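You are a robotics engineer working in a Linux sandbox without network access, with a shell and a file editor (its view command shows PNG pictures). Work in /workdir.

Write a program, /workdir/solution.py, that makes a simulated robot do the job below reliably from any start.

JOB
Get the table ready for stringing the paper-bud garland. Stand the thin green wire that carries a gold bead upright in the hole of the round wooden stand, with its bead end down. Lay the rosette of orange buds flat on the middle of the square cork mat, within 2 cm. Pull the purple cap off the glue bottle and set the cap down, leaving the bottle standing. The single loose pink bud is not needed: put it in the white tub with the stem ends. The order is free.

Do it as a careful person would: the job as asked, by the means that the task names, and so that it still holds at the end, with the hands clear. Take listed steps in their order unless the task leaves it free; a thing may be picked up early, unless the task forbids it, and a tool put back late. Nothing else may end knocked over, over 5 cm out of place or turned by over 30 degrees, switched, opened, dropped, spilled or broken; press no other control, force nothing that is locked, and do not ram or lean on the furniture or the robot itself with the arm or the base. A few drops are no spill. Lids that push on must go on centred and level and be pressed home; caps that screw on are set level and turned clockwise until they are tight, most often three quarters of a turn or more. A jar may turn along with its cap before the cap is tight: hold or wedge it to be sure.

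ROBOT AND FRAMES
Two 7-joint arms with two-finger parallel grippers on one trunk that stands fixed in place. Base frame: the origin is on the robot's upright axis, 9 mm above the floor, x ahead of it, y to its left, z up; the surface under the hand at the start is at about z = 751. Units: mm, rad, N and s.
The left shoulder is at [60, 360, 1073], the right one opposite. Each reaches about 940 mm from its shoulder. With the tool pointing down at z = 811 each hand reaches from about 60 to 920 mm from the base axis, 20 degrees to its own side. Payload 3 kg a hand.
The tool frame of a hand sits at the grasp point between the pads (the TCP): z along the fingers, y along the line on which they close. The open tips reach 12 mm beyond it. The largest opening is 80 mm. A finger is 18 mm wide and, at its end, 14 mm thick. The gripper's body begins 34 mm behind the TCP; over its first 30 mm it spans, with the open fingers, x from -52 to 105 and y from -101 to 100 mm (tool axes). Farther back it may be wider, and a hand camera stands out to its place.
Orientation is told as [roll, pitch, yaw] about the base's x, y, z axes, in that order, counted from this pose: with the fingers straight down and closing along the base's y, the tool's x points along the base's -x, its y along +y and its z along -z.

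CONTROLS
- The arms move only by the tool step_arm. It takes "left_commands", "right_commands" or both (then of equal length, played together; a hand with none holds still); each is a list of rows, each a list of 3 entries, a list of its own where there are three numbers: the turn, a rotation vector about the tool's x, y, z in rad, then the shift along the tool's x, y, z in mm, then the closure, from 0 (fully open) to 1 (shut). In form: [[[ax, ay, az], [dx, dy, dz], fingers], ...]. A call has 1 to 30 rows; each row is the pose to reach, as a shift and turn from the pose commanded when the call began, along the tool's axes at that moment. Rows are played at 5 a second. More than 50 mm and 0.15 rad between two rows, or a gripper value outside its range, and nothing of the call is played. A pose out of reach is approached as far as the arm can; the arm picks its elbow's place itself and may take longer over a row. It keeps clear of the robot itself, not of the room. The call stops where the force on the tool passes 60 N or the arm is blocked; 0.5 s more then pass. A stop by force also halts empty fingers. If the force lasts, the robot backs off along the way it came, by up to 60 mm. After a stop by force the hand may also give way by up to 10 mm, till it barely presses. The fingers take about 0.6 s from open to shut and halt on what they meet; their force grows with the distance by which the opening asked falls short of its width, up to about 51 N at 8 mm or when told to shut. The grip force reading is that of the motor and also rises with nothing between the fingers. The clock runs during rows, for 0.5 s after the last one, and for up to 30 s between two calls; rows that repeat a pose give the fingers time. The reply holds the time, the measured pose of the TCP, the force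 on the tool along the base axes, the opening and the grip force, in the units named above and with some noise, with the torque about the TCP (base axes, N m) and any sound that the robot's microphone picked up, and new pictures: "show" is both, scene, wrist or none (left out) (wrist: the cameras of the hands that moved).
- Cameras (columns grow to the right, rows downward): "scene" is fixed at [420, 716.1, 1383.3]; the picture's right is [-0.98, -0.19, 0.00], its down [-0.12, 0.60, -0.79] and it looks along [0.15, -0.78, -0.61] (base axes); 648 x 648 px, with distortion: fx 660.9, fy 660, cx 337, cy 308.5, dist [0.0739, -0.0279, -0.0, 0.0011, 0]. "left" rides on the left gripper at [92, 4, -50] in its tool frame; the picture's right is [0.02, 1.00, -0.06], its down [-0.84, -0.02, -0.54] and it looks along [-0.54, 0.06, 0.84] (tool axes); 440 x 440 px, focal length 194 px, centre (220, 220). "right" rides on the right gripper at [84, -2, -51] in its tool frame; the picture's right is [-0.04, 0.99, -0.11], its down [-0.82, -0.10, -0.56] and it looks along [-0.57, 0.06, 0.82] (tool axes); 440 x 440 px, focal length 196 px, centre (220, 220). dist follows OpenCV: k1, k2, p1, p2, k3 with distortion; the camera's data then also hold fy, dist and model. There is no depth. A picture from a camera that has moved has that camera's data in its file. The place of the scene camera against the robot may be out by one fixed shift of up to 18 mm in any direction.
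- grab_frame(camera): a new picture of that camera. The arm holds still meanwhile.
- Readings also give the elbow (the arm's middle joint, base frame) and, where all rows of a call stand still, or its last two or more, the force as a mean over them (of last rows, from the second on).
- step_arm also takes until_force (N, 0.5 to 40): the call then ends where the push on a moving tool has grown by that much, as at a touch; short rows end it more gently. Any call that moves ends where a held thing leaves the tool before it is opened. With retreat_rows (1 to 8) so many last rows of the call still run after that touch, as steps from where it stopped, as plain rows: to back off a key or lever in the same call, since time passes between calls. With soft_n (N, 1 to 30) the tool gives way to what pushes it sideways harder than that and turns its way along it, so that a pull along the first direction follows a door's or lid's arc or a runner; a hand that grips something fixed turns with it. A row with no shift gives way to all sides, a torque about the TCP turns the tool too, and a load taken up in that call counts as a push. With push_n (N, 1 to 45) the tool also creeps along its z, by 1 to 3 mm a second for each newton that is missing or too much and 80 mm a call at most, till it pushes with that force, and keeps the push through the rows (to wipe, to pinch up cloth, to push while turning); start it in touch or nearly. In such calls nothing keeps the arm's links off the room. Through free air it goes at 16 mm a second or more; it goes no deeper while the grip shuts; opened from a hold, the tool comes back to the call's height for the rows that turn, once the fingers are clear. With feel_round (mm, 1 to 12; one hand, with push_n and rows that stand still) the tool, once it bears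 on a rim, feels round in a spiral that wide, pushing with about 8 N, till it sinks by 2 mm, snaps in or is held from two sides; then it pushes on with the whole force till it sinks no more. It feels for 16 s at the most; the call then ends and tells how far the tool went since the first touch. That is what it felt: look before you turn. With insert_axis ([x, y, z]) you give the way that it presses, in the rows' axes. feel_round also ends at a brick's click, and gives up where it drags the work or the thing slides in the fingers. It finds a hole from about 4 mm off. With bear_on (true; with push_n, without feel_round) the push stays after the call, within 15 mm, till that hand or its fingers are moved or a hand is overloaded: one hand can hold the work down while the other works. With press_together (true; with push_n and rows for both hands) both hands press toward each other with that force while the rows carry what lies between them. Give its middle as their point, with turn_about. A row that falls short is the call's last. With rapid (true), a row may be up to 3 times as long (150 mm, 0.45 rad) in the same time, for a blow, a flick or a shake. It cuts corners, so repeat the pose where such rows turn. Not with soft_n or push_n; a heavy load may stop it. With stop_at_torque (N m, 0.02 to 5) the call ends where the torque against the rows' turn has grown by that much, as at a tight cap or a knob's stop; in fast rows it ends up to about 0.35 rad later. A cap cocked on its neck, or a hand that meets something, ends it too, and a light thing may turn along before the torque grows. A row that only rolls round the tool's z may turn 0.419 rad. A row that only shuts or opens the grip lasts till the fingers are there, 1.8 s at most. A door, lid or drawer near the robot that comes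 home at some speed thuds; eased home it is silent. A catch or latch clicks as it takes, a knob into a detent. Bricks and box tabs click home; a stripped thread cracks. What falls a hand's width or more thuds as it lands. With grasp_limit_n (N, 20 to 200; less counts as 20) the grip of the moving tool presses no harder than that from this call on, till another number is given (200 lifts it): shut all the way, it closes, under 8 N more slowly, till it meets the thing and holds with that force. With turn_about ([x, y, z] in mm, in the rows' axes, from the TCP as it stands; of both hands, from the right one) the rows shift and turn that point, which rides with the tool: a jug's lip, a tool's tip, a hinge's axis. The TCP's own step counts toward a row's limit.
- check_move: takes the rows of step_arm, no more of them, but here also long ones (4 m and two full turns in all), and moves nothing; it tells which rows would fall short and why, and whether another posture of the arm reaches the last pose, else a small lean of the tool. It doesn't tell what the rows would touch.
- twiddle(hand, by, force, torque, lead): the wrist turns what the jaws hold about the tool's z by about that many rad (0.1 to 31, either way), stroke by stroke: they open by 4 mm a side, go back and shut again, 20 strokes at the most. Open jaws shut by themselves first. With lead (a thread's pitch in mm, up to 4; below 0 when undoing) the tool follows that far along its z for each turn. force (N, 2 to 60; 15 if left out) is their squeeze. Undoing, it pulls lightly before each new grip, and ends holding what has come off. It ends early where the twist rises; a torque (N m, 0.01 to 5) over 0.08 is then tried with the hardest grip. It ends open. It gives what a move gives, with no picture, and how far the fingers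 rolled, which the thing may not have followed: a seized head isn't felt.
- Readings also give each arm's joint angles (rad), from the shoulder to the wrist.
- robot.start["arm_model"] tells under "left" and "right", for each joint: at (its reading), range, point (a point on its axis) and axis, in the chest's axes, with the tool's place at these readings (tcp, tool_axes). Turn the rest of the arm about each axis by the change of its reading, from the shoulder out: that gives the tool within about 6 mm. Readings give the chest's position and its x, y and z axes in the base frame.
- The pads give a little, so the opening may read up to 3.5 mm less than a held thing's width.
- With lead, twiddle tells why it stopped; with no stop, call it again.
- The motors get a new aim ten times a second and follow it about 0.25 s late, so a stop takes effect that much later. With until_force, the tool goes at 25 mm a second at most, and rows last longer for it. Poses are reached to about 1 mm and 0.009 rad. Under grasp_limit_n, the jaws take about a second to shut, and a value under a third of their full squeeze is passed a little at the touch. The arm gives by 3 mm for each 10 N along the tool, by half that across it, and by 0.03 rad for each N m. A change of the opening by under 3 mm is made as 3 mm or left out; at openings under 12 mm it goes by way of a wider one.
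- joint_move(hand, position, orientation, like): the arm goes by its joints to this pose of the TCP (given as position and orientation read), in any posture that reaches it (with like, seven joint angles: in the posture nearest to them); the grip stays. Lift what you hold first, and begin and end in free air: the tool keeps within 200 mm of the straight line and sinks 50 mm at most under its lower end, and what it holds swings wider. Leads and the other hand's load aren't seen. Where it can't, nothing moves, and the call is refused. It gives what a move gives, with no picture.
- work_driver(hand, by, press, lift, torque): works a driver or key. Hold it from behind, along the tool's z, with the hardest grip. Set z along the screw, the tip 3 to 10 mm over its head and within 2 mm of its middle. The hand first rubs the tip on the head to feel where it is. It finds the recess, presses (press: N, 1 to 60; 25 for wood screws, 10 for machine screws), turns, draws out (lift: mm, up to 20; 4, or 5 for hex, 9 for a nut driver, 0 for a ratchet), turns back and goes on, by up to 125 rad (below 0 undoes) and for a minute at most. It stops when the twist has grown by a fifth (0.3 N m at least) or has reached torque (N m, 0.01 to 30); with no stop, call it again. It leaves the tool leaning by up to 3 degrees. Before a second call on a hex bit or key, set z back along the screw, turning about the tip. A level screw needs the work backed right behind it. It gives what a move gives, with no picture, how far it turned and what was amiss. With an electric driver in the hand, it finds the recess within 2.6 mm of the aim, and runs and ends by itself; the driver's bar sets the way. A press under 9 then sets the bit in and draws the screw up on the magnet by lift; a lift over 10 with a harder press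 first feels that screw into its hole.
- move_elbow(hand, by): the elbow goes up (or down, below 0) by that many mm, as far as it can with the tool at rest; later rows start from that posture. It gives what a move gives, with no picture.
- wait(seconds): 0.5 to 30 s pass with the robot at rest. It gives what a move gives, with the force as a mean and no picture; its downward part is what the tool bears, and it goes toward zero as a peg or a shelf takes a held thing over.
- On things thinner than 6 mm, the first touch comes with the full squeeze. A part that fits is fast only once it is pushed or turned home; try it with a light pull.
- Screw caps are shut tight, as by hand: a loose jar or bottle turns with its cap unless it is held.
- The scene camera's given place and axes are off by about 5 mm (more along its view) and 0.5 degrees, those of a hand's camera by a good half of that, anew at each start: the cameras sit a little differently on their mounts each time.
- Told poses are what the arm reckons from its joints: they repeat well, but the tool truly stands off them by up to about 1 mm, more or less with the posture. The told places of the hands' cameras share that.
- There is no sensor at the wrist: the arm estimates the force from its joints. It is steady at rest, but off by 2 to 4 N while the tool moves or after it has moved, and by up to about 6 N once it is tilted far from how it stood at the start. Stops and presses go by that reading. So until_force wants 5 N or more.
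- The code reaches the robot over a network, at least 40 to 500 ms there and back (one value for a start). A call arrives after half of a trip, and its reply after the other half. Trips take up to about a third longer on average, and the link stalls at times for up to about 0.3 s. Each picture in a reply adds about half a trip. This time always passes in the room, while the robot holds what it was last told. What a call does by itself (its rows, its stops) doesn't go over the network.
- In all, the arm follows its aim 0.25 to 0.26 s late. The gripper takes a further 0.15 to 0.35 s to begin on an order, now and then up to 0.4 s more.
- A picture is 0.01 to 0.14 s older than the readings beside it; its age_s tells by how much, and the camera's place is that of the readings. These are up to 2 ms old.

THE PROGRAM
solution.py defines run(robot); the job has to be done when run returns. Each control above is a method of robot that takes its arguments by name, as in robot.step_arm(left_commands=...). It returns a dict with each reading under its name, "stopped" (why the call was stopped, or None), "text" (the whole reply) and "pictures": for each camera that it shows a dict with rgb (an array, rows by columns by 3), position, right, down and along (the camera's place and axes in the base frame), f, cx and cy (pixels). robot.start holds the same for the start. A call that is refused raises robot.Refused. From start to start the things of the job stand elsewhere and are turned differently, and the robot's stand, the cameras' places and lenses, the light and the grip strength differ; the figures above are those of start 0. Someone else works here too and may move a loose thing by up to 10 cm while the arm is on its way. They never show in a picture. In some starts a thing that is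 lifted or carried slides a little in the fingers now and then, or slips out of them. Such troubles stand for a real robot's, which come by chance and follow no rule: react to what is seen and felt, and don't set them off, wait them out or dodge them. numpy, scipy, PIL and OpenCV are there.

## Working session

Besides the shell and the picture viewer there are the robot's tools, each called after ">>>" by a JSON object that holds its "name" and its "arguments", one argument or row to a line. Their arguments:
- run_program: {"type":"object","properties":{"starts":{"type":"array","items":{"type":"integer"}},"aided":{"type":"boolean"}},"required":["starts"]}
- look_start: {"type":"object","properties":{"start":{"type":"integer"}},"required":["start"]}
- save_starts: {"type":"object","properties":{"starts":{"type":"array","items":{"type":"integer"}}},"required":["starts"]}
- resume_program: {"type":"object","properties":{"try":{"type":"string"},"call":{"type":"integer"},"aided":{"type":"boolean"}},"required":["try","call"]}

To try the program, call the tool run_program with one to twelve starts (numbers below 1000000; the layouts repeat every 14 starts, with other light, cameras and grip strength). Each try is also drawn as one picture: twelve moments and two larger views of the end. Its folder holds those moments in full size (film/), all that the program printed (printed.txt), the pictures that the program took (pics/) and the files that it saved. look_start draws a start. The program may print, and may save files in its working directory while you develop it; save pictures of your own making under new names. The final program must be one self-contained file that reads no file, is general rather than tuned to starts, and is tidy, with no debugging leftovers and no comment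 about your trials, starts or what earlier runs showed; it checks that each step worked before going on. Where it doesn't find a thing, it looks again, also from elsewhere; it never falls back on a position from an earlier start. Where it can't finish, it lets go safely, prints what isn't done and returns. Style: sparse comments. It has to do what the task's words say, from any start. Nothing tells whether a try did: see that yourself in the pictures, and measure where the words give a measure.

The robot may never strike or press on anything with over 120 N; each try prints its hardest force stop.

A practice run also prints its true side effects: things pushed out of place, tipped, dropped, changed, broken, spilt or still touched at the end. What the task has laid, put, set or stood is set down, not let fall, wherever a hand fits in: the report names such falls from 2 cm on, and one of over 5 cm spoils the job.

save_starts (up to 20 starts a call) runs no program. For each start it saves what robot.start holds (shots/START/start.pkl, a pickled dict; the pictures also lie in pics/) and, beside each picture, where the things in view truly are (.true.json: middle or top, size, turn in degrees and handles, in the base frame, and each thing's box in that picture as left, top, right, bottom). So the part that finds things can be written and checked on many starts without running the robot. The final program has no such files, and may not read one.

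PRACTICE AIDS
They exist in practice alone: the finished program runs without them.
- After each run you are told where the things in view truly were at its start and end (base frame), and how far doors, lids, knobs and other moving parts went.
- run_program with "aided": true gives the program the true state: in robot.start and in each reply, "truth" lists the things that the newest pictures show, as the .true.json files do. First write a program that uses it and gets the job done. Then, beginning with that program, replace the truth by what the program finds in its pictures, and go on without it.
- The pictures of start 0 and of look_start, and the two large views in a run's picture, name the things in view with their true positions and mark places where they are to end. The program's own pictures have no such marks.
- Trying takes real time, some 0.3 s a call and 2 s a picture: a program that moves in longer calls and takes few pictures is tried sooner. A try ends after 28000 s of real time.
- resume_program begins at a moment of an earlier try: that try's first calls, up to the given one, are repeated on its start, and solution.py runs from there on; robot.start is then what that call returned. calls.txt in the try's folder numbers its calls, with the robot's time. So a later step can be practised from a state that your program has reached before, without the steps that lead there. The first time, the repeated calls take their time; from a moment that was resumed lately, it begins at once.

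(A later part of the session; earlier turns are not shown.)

View /workdir/view/a.png

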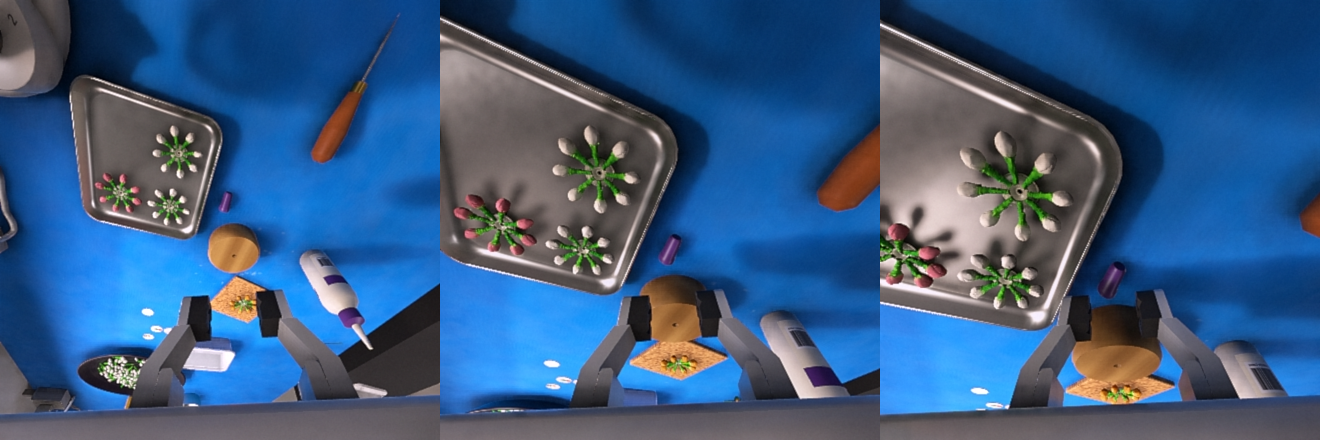

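```bash
cd /workdir && ls && wc -l dev/src/*.py && cat dev/src/g_job.py | head -420
```

```text
dev
pics
runs
shots
solution.py
start0
view
  139 dev/src/a_base.py
  125 dev/src/b_view.py
  319 dev/src/c_find.py
  294 dev/src/d_arm.py
  227 dev/src/e_plan.py
  123 dev/src/f_scene.py
  787 dev/src/g_job.py
 2014 total


# ---------------------------------------------------------------- the job

HOVER, CARRY, FINGERTIP = 150, 62, 12
HANDY_PLACE = (540, -40)
MOST_ROUNDS, MOST_TRIES, SLIP_WEIGHT = 50, 7, .5
ASKEW = (0, -25, 25, 180, 155, 205)
GENTLE_GRIP, FIRM_GRIP, FULL_GRIP = 20, 30, 200
LEAST_SQUEEZE, MOST_SQUEEZE = 4.5, 8.5
# The wire is held by its bead; in the tool's axes these are the bead's place and the way to the tip.
WIRE_LEAN, MOST_WIRE_TILT, THREAD_DEPTH, THREAD_REACH, WIRE_RELEASE = 25, 10, 13, 944, 32
PROBES = np.vstack([(0, 0), *circles(1.2, 6), *circles(2.4, 12)])
THREAD_LEAN = 90 + np.degrees(WIRE_SLOPE) - WIRE_LEAN
BEAD_SEAT, WIRE_WAY = np.array([3., 0., 8.3]), turn('y', -THREAD_LEAN)[:, 2]
WIRE_RUN = np.linspace(WIRE_STUB, WIRE_STUB - WIRE_LENGTH, 15)
# Taken with the opposite lean, its long end points ahead like a cane.
CANE_LEAN, CANE_SEAT = 42, np.array([-4.5, 0., 8.])
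CANE_POINTS = CANE_SEAT + np.outer(WIRE_RUN, turn('y', -WIRE_LEAN - CANE_LEAN) @ WIRE_WAY)
CANE_TOUCH = CANE_POINTS[-3:-1].mean(0)
STROKE, MOST_STROKES = 32, 5
COLLAR_HOLD, BODY_HOLD, CAP_HOLD, PULL, PULL_OPENING = 90, 62, 121.5, 32, 36
# A fallen cap is taken aslant, with its middle at this place in the tool, and stood up by leaning the other way.
CAP_SEAT, CAP_TAKING_LEAN, CAP_STANDING_LEAN = np.array([-.5, 0., 11.2]), 30, 52
SLANTS = {'wire': (BEAD_RADIUS, WIRE_LEAN, BEAD_SEAT), 'cane': (BEAD_RADIUS, -CANE_LEAN, CANE_SEAT),
          'bead': (BEAD_RADIUS, 0, (FINGERTIP - BEAD_RADIUS) * UP), 'cap': (CAP_RADIUS, CAP_TAKING_LEAN, CAP_SEAT)}


@dataclass
class Grasp:
    """How a thing is taken: the opening before, the gap that shows it is held, and its extent in the hand."""
    opening: float
    gaps: tuple
    points: np.ndarray


GRASPS = {
    'bud': Grasp(30, (1.5, 12), box((-28, 28), (-5, 5), (5, 12))),
    'rosette': Grasp(76, (36, 58), box((-27, 27), (-27, 27), (4, 12))),
    'cap': Grasp(27, (5, 27), box((-14, 14), (-7, 7), (0, 19))),
    'wire': Grasp(25, (8, 15), BEAD_SEAT + np.outer(WIRE_RUN, WIRE_WAY)),
    'bottle': Grasp(56, (16, 24), np.zeros((0, 3))),
}


@dataclass
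class Load:
    """What a hand holds, and where it can be set down if things go wrong."""
    kind: str
    points: np.ndarray
    refuge: Pose
    joints: np.ndarray


def tracked(pose, before, after):
    """The pose, shifted and turned as the thing's estimate was."""
    period = 360 if before.fallen and after.fallen else KINDS[before.kind].symmetry
    angle = (after.yaw - before.yaw + period / 2) % period - period / 2 if period else 0.
    return pose.turned(turn('z', angle), at(before.xy, 0.)).moved(at(after.xy - before.xy, after.base - before.base))


def seated(point, yaw, lean, seat):
    """The pose in which that place of the tool is at the point."""
    pose = tool(point, yaw, lean)
    return pose.moved(-pose.axes @ seat)


def upright(point, yaw):
    """The pose, leaning toward the yaw, in which the held wire stands with its tip on that point."""
    return seated(point + WIRE_STUB * UP, yaw + 180, -THREAD_LEAN, BEAD_SEAT)


class Job:
    def __init__(self, robot):
        self.link = Link(robot)
        self.arms = [Arm(self.link, side) for side in ('left', 'right')]
        self.scene = Scene(self.link, self.arms)
        self.things, self.placed = self.scene.things, self.scene.placed
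        self.failures = Counter()
        self.blocked_grasps, self.squeeze = [], LEAST_SQUEEZE
        self.bottle_home = self.stand_home = None
        self.cap_off = self.wire_seen_up = False

    @property
    def table(self):
        return self.scene.table

    def other(self, arm):
        return self.arms[1 - self.arms.index(arm)]

    # Getting about

    def travel(self, arm, joints, floor):
        if not arm.load and abs(arm.gap - arm.opening) > 4:
            arm.open(arm.opening)
        tips = finger_points(arm.gap)
        if arm.load:
            tips = np.vstack([tips, arm.load.points])
        for _ in range(3):
            stops = way_round(arm, joints, self.scene.obstacles(), tips, self.other(arm), floor)
            if not stops:
                break
            for stop in stops:
                arm.swing(stop)
                if not arm.stands_like(stop):
                    break
            else:
                return
        arm.missed.append(arm.chain.forward(joints[None])[0][0])
        raise Trouble(f'there is no clear way for the {arm.side} hand')

    def park(self, arm):
        if arm.load:
            self.let_go(arm)
        goal = self.scene.station(arm, *PARKED)
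        joints = arm.chain.solve(goal, HOME_JOINTS)
        if norm(arm.pose.position - goal.position) > 40 or not arm.stands_like(joints):
            arm.opening = 80.
            try:
                self.travel(arm, joints, HOVER + 50)
            except Trouble:
                arm.rise(goal.position[2])
                if self.other(arm).load or arm.pose.position[2] < self.table + 240:
                    raise
                arm.swing(joints)

    def survey(self, *stations):
        if self.scene.ground:
            for arm in self.arms:
                self.park(arm)
        self.scene.survey(stations or (NEAR, FAR))
        for arm in self.arms:
            arm.parked_neighbour = cKDTree(self.other(arm).outline())

    def look_closely(self, kind):
        """Looks from four sides round the place where the thing was last."""
        self.things[kind].score, place, views = 0, at(self.things[kind].xy, self.table), []
        arm = min(self.arms, key=lambda arm: norm(place - arm.chain.shoulder))
        for spin in (-90, 0, 90, 180):
            routes = [[tool(place, bearing(place - arm.chain.shoulder), lean, spin).backed(HOVER - 15)]
                      for lean in (0, 20, 40)]
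            if plan := choose((0, 10, 20), Leg(arm, routes, self.scene.obstacles(), arm.opening)):
                self.travel(arm, plan.start, HOVER)
                views.append(self.scene.look(arm))
        self.park(arm)
        if self.scene.locate(kind, views, 200):
            self.scene.seen.add(kind)

    def need(self, *kinds):
        for kind in kinds:
            if kind in self.things.keys() - self.scene.seen - {'bottle'}:
                self.look_closely(kind)
        for stations in ((OUTWARD, FAR, INWARD, NEAR), (CLOSE_IN, OUTER, FAR_INWARD, FAR, NEAR)):
            if not self.scene.seen.issuperset(kinds):
                self.survey(*stations)
        for kind in kinds:
            if kind not in self.scene.seen:
                raise Trouble(f'the {kind} is not to be seen')

    def confirm(self, kind, arm):
        """Looks at the thing from where the hand is, and if need be from higher up."""
        thing = self.scene.check(kind, arm)
        if not thing:
            arm.rise(max(self.table + HOVER + 50, arm.pose.position[2] + 15))
            thing = self.scene.check(kind, arm)
        if not thing:
            self.scene.seen.discard(kind)
            raise Trouble(f'the {kind} is not where it was')
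        return thing

    def approach(self, kind, make_plan, looks, floor=HOVER + 20):
        """Goes through the first poses of a plan, looking at the thing; plans anew if it has been moved.

        Returns the plan and its route, corrected by what was seen last.
        """
        for _ in range(4):
            plan = make_plan()
            if not plan:
                raise Trouble(f'the {kind} is out of reach')
            arm, before, bottle = plan.arm, self.things[kind], self.things.get('bottle')
            self.park(self.other(arm))
            if not arm.load:
                arm.opening = plan.legs[0].opening
            self.travel(arm, plan.start, floor)
            route = plan.route
            for k in range(looks):
                arm.move(route[k])
                after = self.confirm(kind, arm)
                route = [tracked(pose, before, after) for pose in plan.route]
                if (norm(after.xy - before.xy) > 12 or norm(route[0].rotation_to(plan.route[0])) > .25
                        or kind != 'bottle' and self.things.get('bottle') is not bottle):
                    if k:
                        arm.move(plan.route[0])
                    break
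            else:
                if looks and norm(arm.pose.position - route[looks - 1].position) > 16:
                    arm.move(route[looks - 1])
                return plan, route
        raise Trouble(f'the {kind} does not stay put')

    def touch_down(self, arm, pose, above, below):
        """Goes down to the pose by feel. Returns how far over it the hand met something, or None."""
        arm.move(pose.raised(above), 15)
        height = None
        while arm.feel(UP * (pose.position[2] - below - arm.pose.position[2])):
            earlier, height = height, arm.pose.position[2] - pose.position[2]
            if height < 2.5 or earlier is not None and earlier - height < 1.5:
                return height
        return None

    def withdraw(self, arm):
        back = arm.pose.backed(45)
        arm.move(back if arm.reaches(back) else arm.pose.raised(35), 20)
        arm.rise(self.table + HOVER)

    def set_down(self, arm, pose, play=(-6, 14)):
        """Lowers the load until it bears, lets go and withdraws."""
        kind = arm.load.kind
        height = self.touch_down(arm, pose, CAP_LENGTH + 4, 8)
        if height is None or not play[0] < height < play[1]:
            raise Trouble(f'the {kind} did not come down where it should')
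        if kind in ('bud', 'rosette'):
            with suppress(Slip):
                arm.nudge(1.3 * UP)
        arm.open(min(arm.gap + 18, 80), gently=True)
        self.withdraw(arm)

    def rest_plan(self, arm, kind, spots, costs, poses):
        """Where to set a thing down. The poses are for one at the origin; the first sets it down, others take it."""
        obstacles, costs = self.scene.obstacles(), costs + norm(spots - arm.pose.position[:2]) / 12
        options = list(product(np.argsort(costs)[:60], range(0, 360, 30)))
        legs = []
        for pose in poses:
            ends = [pose.turned(turn('z', yaw), 0.).moved(at(spots[k], self.table)) for k, yaw in options]
            legs.append(Leg(arm, [[end.raised(42), end] for end in ends], obstacles, 30))
        costs = [costs[k] + 5 * norm(arm.pose.rotation_to(end)) for (k, _), (_, end) in zip(options, legs[0].routes)]
        if plan := choose(costs, *legs):
            return plan
        raise Trouble(f'there is no room to set the {kind} down')

    # Taking small things from the table

    def taking_plan(self, arm, thing, costs, routes, ignored):
        within = {TUB_FLOOR: 'tub', MAT_TOP: 'mat'}.get(thing.base)
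        grasps = stack(routes)[:, -1]
        for blocked in self.blocked_grasps:
            alike = abs(grasps.axes[..., 1] @ blocked.axes[:, 1]) > .95
            costs = costs + 40 * (alike & (norm(grasps.position - blocked.position) < 6))
        obstacles = self.scene.obstacles(thing.kind, within, *ignored)
        return choose(costs, Leg(arm, routes, obstacles, GRASPS[thing.kind].opening))

    def grasp_plan(self, arm, kind, *ignored):
        """The fingers come straight down."""
        thing = self.things[kind]
        turns = range(0, 360, 45) if kind == 'rosette' or kind == 'cap' and not thing.fallen else ASKEW
        costs, routes = [], []
        for angle, shift, hover in product(turns, (0, -7, 7) if thing.fallen else (0,), (HOVER, CARRY + 10)):
            pose = tool(at(thing.xy + shift * heading(thing.yaw), self.table + thing.base), thing.yaw + angle)
            routes.append([pose.raised(by) for by in (hover, CARRY, FINGERTIP + 20, FINGERTIP)])
            costs.append(8 * (angle % 45 > 0) + abs(shift) / 2 + 25 * (hover < HOVER))
        return self.taking_plan(arm, thing, costs, routes, ignored)

    def slant_plan(self, arm, kind, *ignored, holds=(), turns=(0,)):
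        """The fingers lean along the lying thing."""
        thing, costs, routes = self.things[kind], [], []
        point = at(thing.xy, self.table + thing.base)
        for hold, angle in product(holds or [kind], turns):
            height, lean, seat = SLANTS[hold]
            over, grasp = tool(point, thing.yaw + angle), seated(point + height * UP, thing.yaw + angle, lean, seat)
            routes += [[over.raised(HOVER), over.raised(CARRY), grasp.raised(TALL + 4), grasp],
                       [grasp.backed(70).raised(70), grasp.raised(CARRY - FINGERTIP), grasp.raised(TALL + 4), grasp]]
            costs += [80 * heading(angle)[1] ** 2 + abs(lean) / 5 + extra for extra in (0, 15)]
        return self.taking_plan(arm, thing, costs, routes, ignored)

    def pick(self, kind, arm, planner):
        aslant = planner != self.grasp_plan
        # A fallen wire has just been seen from all sides; a single picture would add nothing to that.
        looks = 0 if kind == 'wire' and self.things[kind].fallen else 3 - aslant
        plan, route = self.approach(kind, lambda: planner(arm, kind), looks)
        if aslant:
            self.travel(arm, arm.chain.solve(route[2], plan.postures[0][2]), 0)
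        slack = 3 if self.scene.felt else 9
        beside = self.scene.obstacles(kind).highest(*[route[-1].position[:2]] * 2, arm.opening / 2 + 18)
        height = self.touch_down(arm, route[-1], slack + 6 + min(beside, TALL), slack + 2)
        if height is None or height > slack + 1.5:
            self.blocked_grasps.append(route[-1])
            raise Trouble(f'the fingers did not get down beside the {kind}')
        if kind != 'wire' or self.things[kind].base:
            arm.nudge(.7 * UP)
        if kind == 'rosette':
            arm.pinch(2 * ROSETTE_RADIUS - self.squeeze)
            self.squeeze = min(self.squeeze + 1, MOST_SQUEEZE)
        else:
            arm.shut(GENTLE_GRIP, 6.5 if kind == 'wire' else 0)
        low, high = GRASPS[kind].gaps
        if not low < arm.gap < high:
            raise Trouble(f'the fingers did not shut on the {kind}')
        if kind == 'wire':
            arm.shut(FULL_GRIP)
        thing = self.things.pop(kind)
        self.placed.discard(kind)
        arm.load = Load(kind, GRASPS[kind].points, arm.pose, arm.joints)
        arm.move(arm.pose.raised(self.table + CARRY - arm.pose.position[2]), 12)
        if not self.holds(arm):
            raise Slip(f'the {kind} did not come up with the fingers')
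        if not thing.base:
            self.scene.note_touch(self.table + height)
        return thing

    def holds(self, arm):
        """Whether the load is still in the fingers; the gap can't tell that of the soft rosette."""
        kind, pose = arm.load.kind, arm.pose
        if kind == 'rosette':
            view = self.scene.look(arm)
            return view.read(view.green, pose.place(lathe(((9, 8), (12, 8), (15, 8))))).mean() > .1
        low, high = GRASPS[kind].gaps
        return low < arm.gap < high and arm.reading('grasp_force') > 3

    def able_arm(self, kind, *planners):
        """The arm that can best carry out all these plans for the thing; the bottle is moved if it is in the way."""
        def cost(plans):
            return sum(plan.cost for plan in plans) if plans else np.inf

        def best(*ignored):
            choices = ([planner(arm, kind, *ignored) for planner in planners] for arm in self.arms)
            return min(filter(all, choices), key=cost, default=None)

        found = best()
        if cost(found) > 120 and 'bottle' in self.things and cost(unhindered := best('bottle')) < cost(found) - 60:
            self.move_bottle_aside(unhindered)
            self.survey()
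            found = best()
        if not found:
            raise Trouble(f'no hand can bring the {kind} to its place')
        return found[0].arm

    # The bud and the rosette

    def laying_plan(self, arm, target, *ignored):
        height = self.table + FINGERTIP + {'tub': TUB_FLOOR, 'mat': MAT_TOP}[target]
        thing = self.things[target]
        poses = [tool(at(thing.xy, height), thing.yaw + yaw) for yaw in range(0, 360, 30)]
        routes = [[pose.raised(self.table + CARRY - height), pose] for pose in poses]
        return choose([0] * len(routes), Leg(arm, routes, self.scene.obstacles(target, *ignored), 50))

    def transfer(self, kind, target):
        self.need(kind, target)
        arm = self.able_arm(kind, self.grasp_plan, lambda arm, *ignored: self.laying_plan(arm, target, *ignored))
        thing = self.pick(kind, arm, self.grasp_plan)
        _, route = self.approach(target, lambda: self.laying_plan(arm, target), 1, CARRY)
        self.set_down(arm, route[-1])
        self.things[kind] = replace(thing, xy=self.things[target].xy)
        self.confirm(kind, arm)
        self.placed.add(kind)

    def bud_is_away(self):
        return 'bud' in self.placed and self.things['tub'].covers(self.things['bud'].xy, np.subtract(TUB_SIZE, 10))

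    def rosette_is_laid(self):
        return 'rosette' in self.placed and norm(self.things['rosette'].xy - self.things['mat'].xy) < 11

    # Moving the bottle

    def bottle_spots(self):
        """Free places for the bottle, from which it can come back past the standing wire, and their costs."""
        start, obstacles = self.things['bottle'].xy, self.scene.obstacles('bottle', wire_up=True)
        spots, costs = self.scene.free_spots(obstacles, BOTTLE_RADIUS + 22)
        near = norm(spots - start) < 480
        spots, costs = spots[near], costs[near]
        hurdles, flanks = np.array([[obstacles.highest(start, spot, radius) for spot in spots]
                                    for radius in (BOTTLE_RADIUS, 70)])
        costs += norm(spots - start) / 12 + hurdles / 2 + 30 * (flanks > TALL)
        return spots[hurdles <= TALL], costs[hurdles <= TALL]

    def carrying_plan(self, goal):
        """The way bends round what lies between if it can, and the fingers close along it."""
        start, obstacles = self.things['bottle'].xy, self.scene.obstacles('bottle')
        course, ways, costs, routes = bearing(goal - start), [], [], []
        for share, bulge in product((.3, .7), (0, -20, 20, -40, 40, -70, 70)):
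            corner = start + share * (goal - start) + bulge * heading(course + 90)
            lift = 5 + 1.1 * max(obstacles.highest(end, corner, BOTTLE_RADIUS) for end in (start, goal))
            ways.append((lift + abs(bulge) / 12, lift, corner))
        ways = sorted(ways, key=lambda way: way[0])[:3] + ways[:1]
        for (cost, lift, corner), angle, lean in product(ways, range(0, 360, 30), (0, 20, 40, 60)):
            pose = tool(at(start, 0.), course + angle, lean)
            pose = pose.raised(self.table + COLLAR_HOLD - pose.place(finger_points(0))[:, 2].min())
            way = [pose.moved(at(xy - start, lift))
                   for xy in (start, (start + corner) / 2, corner, (corner + goal) / 2, goal)]
            routes.append([pose.raised(95), pose.raised(50), pose, *way, way[-1].raised(-lift)])
            costs.append(cost + lean ** 2 / 80 + 14 * abs(heading(angle)[0]))
        return cheapest(choose(costs, Leg(arm, routes, obstacles, GRASPS['bottle'].opening)) for arm in self.arms)

    def collar_in_picture(self, arm):
        view = self.scene.look(arm)
        pixels = view.project(arm.pose.position) + square(45, 61)
        return np.average(pixels, 0, sample(view.violet, pixels) + 1e-6)

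    def grip_collar(self, arm, pose):
        arm.move(pose, 8, until_force=8)
        low, high = GRASPS['bottle'].gaps
        if arm.shut(FIRM_GRIP) > high:
            arm.open(GRASPS['bottle'].opening, gently=True)
            pose = pose.raised(3.5)
            arm.move(pose)
            arm.shut(FIRM_GRIP)
        if not low < arm.gap < high:
            raise Trouble('the fingers did not shut on the collar of the bottle')
        arm.load = Load('bottle', GRASPS['bottle'].points, pose, arm.joints)
        return pose

    def carry_bottle(self, goal):
        """Carries the bottle by its collar, just clear of the table; sets it down early if it slides in the fingers."""
        plan, route = self.approach('bottle', lambda: self.carrying_plan(goal), 2, HOVER + 50)
        arm, bottle, obstacles = plan.arm, self.things['bottle'], self.scene.obstacles('bottle')
        if self.bottle_home is None:
            self.bottle_home = bottle.xy
        pose, lift = self.grip_collar(arm, route[2]), route[3].position[2] - route[2].position[2]
        seat = self.collar_in_picture(arm)
        for xy in filled([bottle.xy, route[5].position[:2], goal], 24):
            there = pose.moved(at(xy - bottle.xy, 0.))
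```

```bash
cd /workdir && sed -n '421,900p' dev/src/g_job.py
```

```text
            arm.move(there.raised(lift), 7)
            self.things['bottle'] = replace(bottle, xy=xy)
            if not self.holds(arm):
                raise Slip('the bottle has left the fingers')
            if not obstacles.highest(xy, xy, BOTTLE_RADIUS):
                arm.load.refuge = there
                if norm(self.collar_in_picture(arm) - seat) > 3:
                    break
        height = self.touch_down(arm, there, min(lift, 20), 6)
        if height is None or height > 14:
            raise Trouble('the bottle did not come down where it should')
        arm.open(GRASPS['bottle'].opening, gently=True)
        arm.move(there.raised(95), 20)
        if norm(self.confirm('bottle', arm).xy - xy) < 4:
            self.things['bottle'].xy = xy
        if norm(xy - goal) > 1:
            raise Slip('the bottle slid in the fingers')

    def move_bottle_aside(self, plans):
        self.need('bottle')
        points = np.vstack([stack(plan.route).place(HAND_POINTS).reshape(-1, 3) for plan in plans]
                           + [plan.arm.chain.link_points(plan.start[None])[0] for plan in plans])
        points = points[points[:, 2] < self.table + BOTTLE_TOP + 60]
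        spots, costs = self.bottle_spots()
        distances = cKDTree(points[:, :2]).query(spots)[0]
        costs = np.where(distances > 70, costs + 20 * ramp(distances, 130, 70), np.inf)
        totals = {k: costs[k] + plan.cost for k in np.argsort(costs)[:8]
                  if np.isfinite(costs[k]) and (plan := self.carrying_plan(spots[k]))}
        if not totals:
            raise Trouble('there is no room to move the bottle aside')
        self.carry_bottle(spots[min(totals, key=totals.get)])

    def bottle_is_home(self):
        return self.bottle_home is None or norm(self.things['bottle'].xy - self.bottle_home) < 20

    def return_bottle(self):
        self.need('bottle')
        spots, _ = self.scene.free_spots(self.scene.obstacles('bottle'), BOTTLE_RADIUS + 4, 1)
        offsets = norm(spots - self.bottle_home)
        for k in np.argsort(offsets)[:(offsets < 42).sum():12]:
            if self.carrying_plan(spots[k]):
                self.bottle_home = spots[k]
                return self.carry_bottle(spots[k])
        raise Trouble('the place of the bottle is not to be reached')

    # The cap

    def uncapping_plan(self, spots, costs):
        """One hand holds the bottle from its own side, the other pulls the cap up from across."""
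        obstacles, plans = self.scene.obstacles('bottle'), []
        for holder in self.arms:
            options = list(product(range(len(spots)), (-85, -70, -100, -55, -115, -40)))
            holds, pulls = [], []
            for k, yaw in options:
                hold = tool(at(spots[k], self.table + BODY_HOLD), yaw * holder.outward, 85, 180).backed(2)
                pull = tool(at(spots[k], self.table + CAP_HOLD), yaw * holder.outward + 180, 25)
                holds.append([hold.backed(60).raised(110), hold.backed(60), hold])
                pulls.append([pull.backed(40).raised(30), pull, pull.raised(PULL)])
            plans.append(choose([costs[k] + abs(yaw + 85) / 10 for k, yaw in options],
                                Leg(holder, holds, obstacles, 80),
                                Leg(self.other(holder), pulls, obstacles, PULL_OPENING)))
        return cheapest(plans)

    def cap_rest_plan(self, arm, *poses):
        spots, costs = self.scene.free_spots(self.scene.obstacles(), 36)
        off_way = cKDTree(np.linspace(self.things['bottle'].xy, self.bottle_home, 30)).query(spots)[0]
        costs += 60 * ramp(off_way, 90, 45)
        for kind in self.things.keys() & {'wire', 'stand'}:
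            costs += 40 * ramp(norm(spots - self.things[kind].xy), 190, 120)
        return self.rest_plan(arm, 'cap', spots, costs, poses)

    def rest_cap(self, arm, plan):
        if not self.holds(arm):
            raise Slip('the cap did not stay in the fingers')
        self.travel(arm, plan.start, CARRY)
        self.set_down(arm, plan.route[-1], (-8, 20))
        self.things['cap'] = Thing('cap', plan.route[-1].position[:2], fallen=len(plan.legs) > 1)
        self.placed.add('cap')

    def cap_is_on(self, arm):
        view = self.scene.look(arm)
        axis = at(self.things['bottle'].xy, self.table) + np.outer(np.arange(112, 122), UP)
        return view.read(view.violet, axis[:, None] + at(circles(1.5, 4)[0], 0.)).mean() > .5

    def cap_is_down(self):
        return 'cap' in self.placed and not self.things['cap'].fallen

    def fetch_cap(self):
        """Stands up a cap that has fallen; where there is no room for that, lays it where there is."""
        self.need('cap')
        slant = self.things['cap'].fallen and cheapest(self.slant_plan(arm, 'cap') for arm in self.arms)
        if slant and slant.cost < 46:
            arm = slant.arm
            self.pick('cap', arm, self.slant_plan)
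            poses = [seated((CAP_LENGTH / 2 + 1) * UP, 0, -CAP_STANDING_LEAN, CAP_SEAT)]
        else:
            arm = self.able_arm('cap', self.grasp_plan)
            cap = self.pick('cap', arm, self.grasp_plan)
            poses = [arm.load.refuge.moved(-at(cap.xy, self.table + cap.base))]
            poses += [seated(CAP_RADIUS * UP, cap.yaw, CAP_TAKING_LEAN, CAP_SEAT)] * cap.fallen
        self.rest_cap(arm, self.cap_rest_plan(arm, *poses))

    def uncap(self):
        if self.cap_off:
            return self.fetch_cap()
        self.need('bottle')

        def in_place():
            return self.uncapping_plan([self.things['bottle'].xy], [0])

        plan = in_place()
        if not plan:
            spots, costs = self.bottle_spots()
            costs += norm(spots - HANDY_PLACE) / 10
            order = np.argsort(costs)[:150]
            plan = self.uncapping_plan(spots[order], costs[order])
            if not plan:
                raise Trouble('there is no room to hold the bottle')
            self.carry_bottle(plan.legs[1].routes[plan.option][1].position[:2])
        plan, route = self.approach('bottle', in_place, 2, HOVER + 50)
        holder, puller = plan.arm, self.other(plan.arm)
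        if self.bottle_home is None:
            self.bottle_home = self.things['bottle'].xy
        if self.failures['cap'] and not self.cap_is_on(holder):
            return self.note_cap_off()
        holder.move(route[-1], 10, until_force=10)
        if not 30 < holder.shut(FULL_GRIP) < 44:
            raise Trouble('the fingers did not shut on the bottle')
        across = holder.pose.axes[:2, 1]
        centre = self.things['bottle'].xy
        self.things['bottle'] = replace(self.things['bottle'],
                                        xy=centre + across * (across @ (holder.pose.position[:2] - centre)))
        rest = self.pull_cap(holder, puller, plan)
        holder.feel(-8 * UP)
        holder.open(gently=True)
        self.withdraw(holder)
        self.park(holder)
        self.rest_cap(puller, rest)

    def note_cap_off(self):
        self.cap_off = True
        self.scene.sought.append('cap')

    def pull_cap(self, holder, puller, plan):
        hover, grip, _ = plan.legs[1].routes[plan.option]
        shift = at(self.things['bottle'].xy - grip.position[:2], 0.)
        puller.opening = PULL_OPENING
        self.travel(puller, plan.postures[1][0], HOVER + 50)
        puller.move(hover.moved(shift))
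        puller.move(grip.moved(shift), 8, until_force=10)
        if not 5 < puller.shut(FULL_GRIP) < 15:
            raise Trouble('the fingers did not shut on the cap')
        rest = self.cap_rest_plan(puller, Pose((CAP_HOLD - CAP_PROFILE[0][1]) * UP, grip.axes))
        puller.nudge(PULL * UP, 2)
        if self.cap_is_on(holder):
            raise Trouble('the cap did not come off')
        self.note_cap_off()
        puller.load = Load('cap', GRASPS['cap'].points, rest.route[-1], rest.start)
        puller.nudge(-48 * unit(at(grip.axes[:, 2], 0.)))
        return rest

    # The wire

    def threading_plan(self, arm, *ignored):
        stand, costs, routes = self.things['stand'], [], []
        radial = bearing(stand.xy - arm.chain.shoulder[:2])
        for swing in range(-120, 121, 8):
            pose = upright(at(stand.xy, self.table + STAND_TOP), radial + swing)
            routes.append([pose.moved(turn('z', radial + swing) @ shift)
                           for shift in ((-50, 20, 50), (-24, 10, 12), (0, 0, 0), (0, 0, -THREAD_DEPTH))])
            costs.append(abs(swing) / 20)

        def plan(penalty, *more):
            obstacles = self.scene.obstacles('stand', *ignored, *more)
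            return choose(np.add(costs, penalty), Leg(arm, routes, obstacles, WIRE_RELEASE, STRETCHED))

        # The height of clutter is only guessed, and the hand comes down on it by feel.
        return plan(0) or plan(100, 'clutter')

    def overreach(self, xy):
        return min(norm(at(xy, self.table + STAND_TOP) - arm.chain.shoulder) for arm in self.arms) - THREAD_REACH

    def cane_plan(self, arm, kind, *ignored):
        return self.slant_plan(arm, kind, *ignored, holds=['cane'])

    def askew_plan(self, arm, kind, *ignored):
        turns = np.add.outer((0, 180), (0, -22, 22, -44, 44)).ravel()
        return self.slant_plan(arm, kind, *ignored, holds=['wire', 'cane', 'bead'], turns=turns)

    def lay_wire_anew(self):
        """Takes the bead from whatever side it can, and lays the wire where there is room all round it."""
        arm = self.able_arm('wire', self.askew_plan)
        wire = self.pick('wire', arm, self.askew_plan)
        line = at(wire.xy + np.outer(WIRE_RUN, heading(wire.yaw)), self.table + wire.base)
        bead = at(wire.xy, line[0, 2] + BEAD_RADIUS)
        arm.load.points = arm.load.refuge.local(line)
        poses = [arm.load.refuge] + [seated(bead, wire.yaw, *SLANTS[hold][1:]) for hold in ('wire', 'cane')]
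        spots, costs = self.scene.free_spots(self.scene.obstacles(), WIRE_LENGTH / 2 - 10)
        costs = 3 * costs + norm(spots - HANDY_PLACE) / 6
        plan = self.rest_plan(arm, 'wire', spots, costs, [pose.moved(-line.mean(0)) for pose in poses])
        self.travel(arm, plan.start, CARRY)
        self.set_down(arm, plan.route[-1])

    def drawing_plan(self, arm, *ignored):
        """The wire's long end reaches aslant behind the stand and pushes it square to its own length."""
        start, costs, routes = self.things['stand'].xy, [], []
        radial, obstacles = bearing(start - arm.chain.shoulder[:2]), self.scene.obstacles('stand', *ignored)
        for side, swing in product((-1, 1), range(16, 49, 4)):
            yaw = radial + side * swing
            push = at(heading(yaw + side * 90), 0.)
            goals = start + np.outer(np.arange(8, STROKE + 1, 2), push[:2])
            goal = next((xy for xy in goals if self.overreach(xy) < -5), goals[-1])
            cost = norm(goal - self.stand_home) + 4 * max(self.overreach(goal), 0)
            cost += 25 * (obstacles.highest(start, goal, STAND_RADIUS - 6) > SCRAP_HEIGHT)
            for dip in (0, 8, 16):
                touch = at(start, self.table + STAND_TOP / 2) - STAND_RADIUS * push
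                pose = seated(touch, yaw + 180, dip - CANE_LEAN, CANE_TOUCH)
                beside = pose.moved(-9 * push)
                routes.append([beside.moved(at(-20 * heading(radial), 45.)), beside, pose.moved(at(goal - start, 0.))])
                costs.append(cost + dip / 3 + obstacles.tip_hazard(stack(routes[-1]).place(CANE_POINTS)).sum())
        return choose(costs, Leg(arm, routes, obstacles, 2 * BEAD_RADIUS, STRETCHED))

    def draw_stand_nearer(self):
        """Slides the stand the little way that it takes to reach its hole, with the wire as a cane."""
        arm = self.able_arm('wire', self.cane_plan, self.drawing_plan)
        self.pick('wire', arm, self.cane_plan)
        arm.load.points = CANE_POINTS
        for _ in range(MOST_STROKES):
            _, (_, beside, drawn) = self.approach('stand', lambda: self.drawing_plan(arm), 1, CARRY)
            arm.move(beside, 5, until_force=8)
            arm.move(drawn, 3)
            arm.nudge(8 * unit(beside.position - drawn.position))
            arm.move(arm.pose.raised(45), 15)
            if not self.holds(arm):
                raise Slip('the wire has left the fingers')
            if self.overreach(self.confirm('stand', arm).xy) < 1:
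                return self.let_go(arm)
        raise Trouble('the stand does not come nearer')

    def stand_wire(self):
        self.need('wire', 'stand')
        if self.stand_home is None or norm(self.things['stand'].xy - self.stand_home) > 50:
            self.stand_home = self.things['stand'].xy
        far = self.overreach(self.things['stand'].xy) > 3
        taking, using = (self.cane_plan, self.drawing_plan) if far else (self.slant_plan, self.threading_plan)
        if able := [arm for arm in self.arms if using(arm, 'wire', 'bottle')]:
            direct = cheapest(taking(arm, 'wire', 'bottle') for arm in able)
            askew = cheapest(self.askew_plan(arm, 'wire', 'bottle') for arm in self.arms)
            if askew and (self.things['wire'].fallen or not direct or direct.cost > askew.cost + 80):
                return self.lay_wire_anew()
        if far:
            return self.draw_stand_nearer()
        arm = self.able_arm('wire', self.slant_plan, self.threading_plan)
        self.pick('wire', arm, self.slant_plan)
        _, route = self.approach('stand', lambda: self.threading_plan(arm), 1, CARRY)
        self.thread(arm, route[1], route[2])
        arm.nudge(1.3 * UP)
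        arm.open(WIRE_RELEASE, gently=True)
        arm.move(arm.pose.backed(45), 10)
        self.placed.add('wire')
        for _ in range(2):
            self.wire_seen_up = shows_wire_standing(self.scene.look(arm), self.table, self.things['stand'])
            if self.wire_seen_up:
                return self.withdraw(arm)
            arm.nudge(12 * (arm.pose.axes[:, 1] + UP))
        raise Trouble('the wire does not stand')

    def wire_stands(self):
        return self.wire_seen_up and 'wire' in self.placed - self.scene.seen

    def wire_tip(self, arm, view):
        pose = arm.pose
        found = self.holds(arm) and find_held_wire(view, pose.position + pose.axes @ BEAD_SEAT, pose.axes @ WIRE_WAY)
        if not found or found[1] @ -UP < np.cos(np.radians(MOST_WIRE_TILT)):
            arm.missed.append(pose)
            raise Slip('the wire has slipped in the fingers')
        return found[0]

    def tip_and_hole(self, arm, beside):
        for shift in (0, 20, -8):
            arm.move(beside.moved(shift * np.cross(unit(at(beside.axes[:, 2], 0.)), UP)), 15)
            view = self.scene.look(arm)
            tip, hole = self.wire_tip(arm, view), find_hole(view, self.table, self.things['stand'])
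            if hole is not None:
                self.things['stand'].xy = hole
                return tip, hole
        arm.missed.append(beside)
        raise Trouble('the hole is not to be seen')

    def thread(self, arm, beside, pose):
        """Sets the tip over the hole by eye, and probes round that place until it sinks in."""
        for offset in PROBES:
            tip, hole = self.tip_and_hole(arm, beside)
            arm.settle(arm.pose.moved(at(hole + offset - tip[:2], 0.)))
            arm.feel(UP * (pose.position[2] - THREAD_DEPTH - 4 - arm.pose.position[2]))
            depth = pose.position[2] - arm.pose.position[2]
            if depth > 7:
                self.wire_tip(arm, self.scene.look(arm))
                return
            arm.nudge(max(depth + 10, 6) * UP)
        raise Trouble('the wire does not find the hole')

    # The whole

    def put_back(self, arm):
        load = arm.load
        if load.kind == 'bottle':
            arm.move(load.refuge.raised(max(arm.pose.position[2] - load.refuge.position[2], 8)), 9)
        else:
            arm.move(arm.pose.raised(25), 12)
            self.travel(arm, arm.chain.solve(load.refuge.raised(45), load.joints), CARRY)
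        self.touch_down(arm, load.refuge, 8 if load.kind == 'bottle' else 25, 10)

    def let_go(self, arm, right_here=False):
        """Sets down what the hand still holds, and brings it clear."""
        if arm.load:
            held = self.holds(arm)
            if held and right_here:
                arm.feel(UP * (self.table - arm.pose.position[2]))
            elif held:
                self.put_back(arm)
            self.things[arm.load.kind] = Thing(arm.load.kind, arm.pose.position[:2], score=0, fallen=not held)
        if arm.closed:
            arm.open(min(arm.gap + (30 if arm.load else 18), 80), gently=True)
        if arm.pose.position[2] < self.table + HOVER + 20:
            self.withdraw(arm)

    def recover(self):
        self.link.call(self.link.robot.wait, seconds=1)
        for arm in sorted(self.arms, key=lambda arm: (bool(arm.load), -arm.pose.position[2])):
            for right_here in (False, False, True, True):
                with suppress(Trouble):
                    self.let_go(arm, right_here)
                    if self.other(arm).load:
                        self.park(arm)
                    break

    def do(self):
        steps = {
            'bud': ('put the pink bud in the tub', self.bud_is_away, lambda: self.transfer('bud', 'tub')),
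            'rosette': ('lay the rosette on the mat', self.rosette_is_laid, lambda: self.transfer('rosette', 'mat')),
            'cap': ('pull the cap off and set it down', self.cap_is_down, self.uncap),
            'wire': ('stand the wire in its hole', self.wire_stands, self.stand_wire),
            'bottle': ('put the bottle back', self.bottle_is_home, self.return_bottle),
        }
        for _ in range(MOST_ROUNDS):
            kind, name = 'table', 'look over the table'
            try:
                self.survey(*(() if self.scene.ground else (NEAR, OUTWARD, FAR, INWARD)))
                kind = next((kind for kind, (_, done, _) in steps.items()
                             if self.failures[kind] < MOST_TRIES and not done()), None)
                if not kind:
                    break
                name, _, step = steps[kind]
                step()
            except (Trouble, LookupError, ValueError, cv2.error) as trouble:
                print(f'Could not {name}: {trouble}.')
                self.failures[kind] += SLIP_WEIGHT if isinstance(trouble, Slip) else 1
                self.recover()
                if self.failures['table'] >= MOST_TRIES:
                    break
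        undone = [name for name, done, _ in steps.values() if not done()]
        print('Not done: ' + '; '.join(undone) + '.' if undone else 'The table is ready.')


def run(robot):
    Job(robot).do()
```

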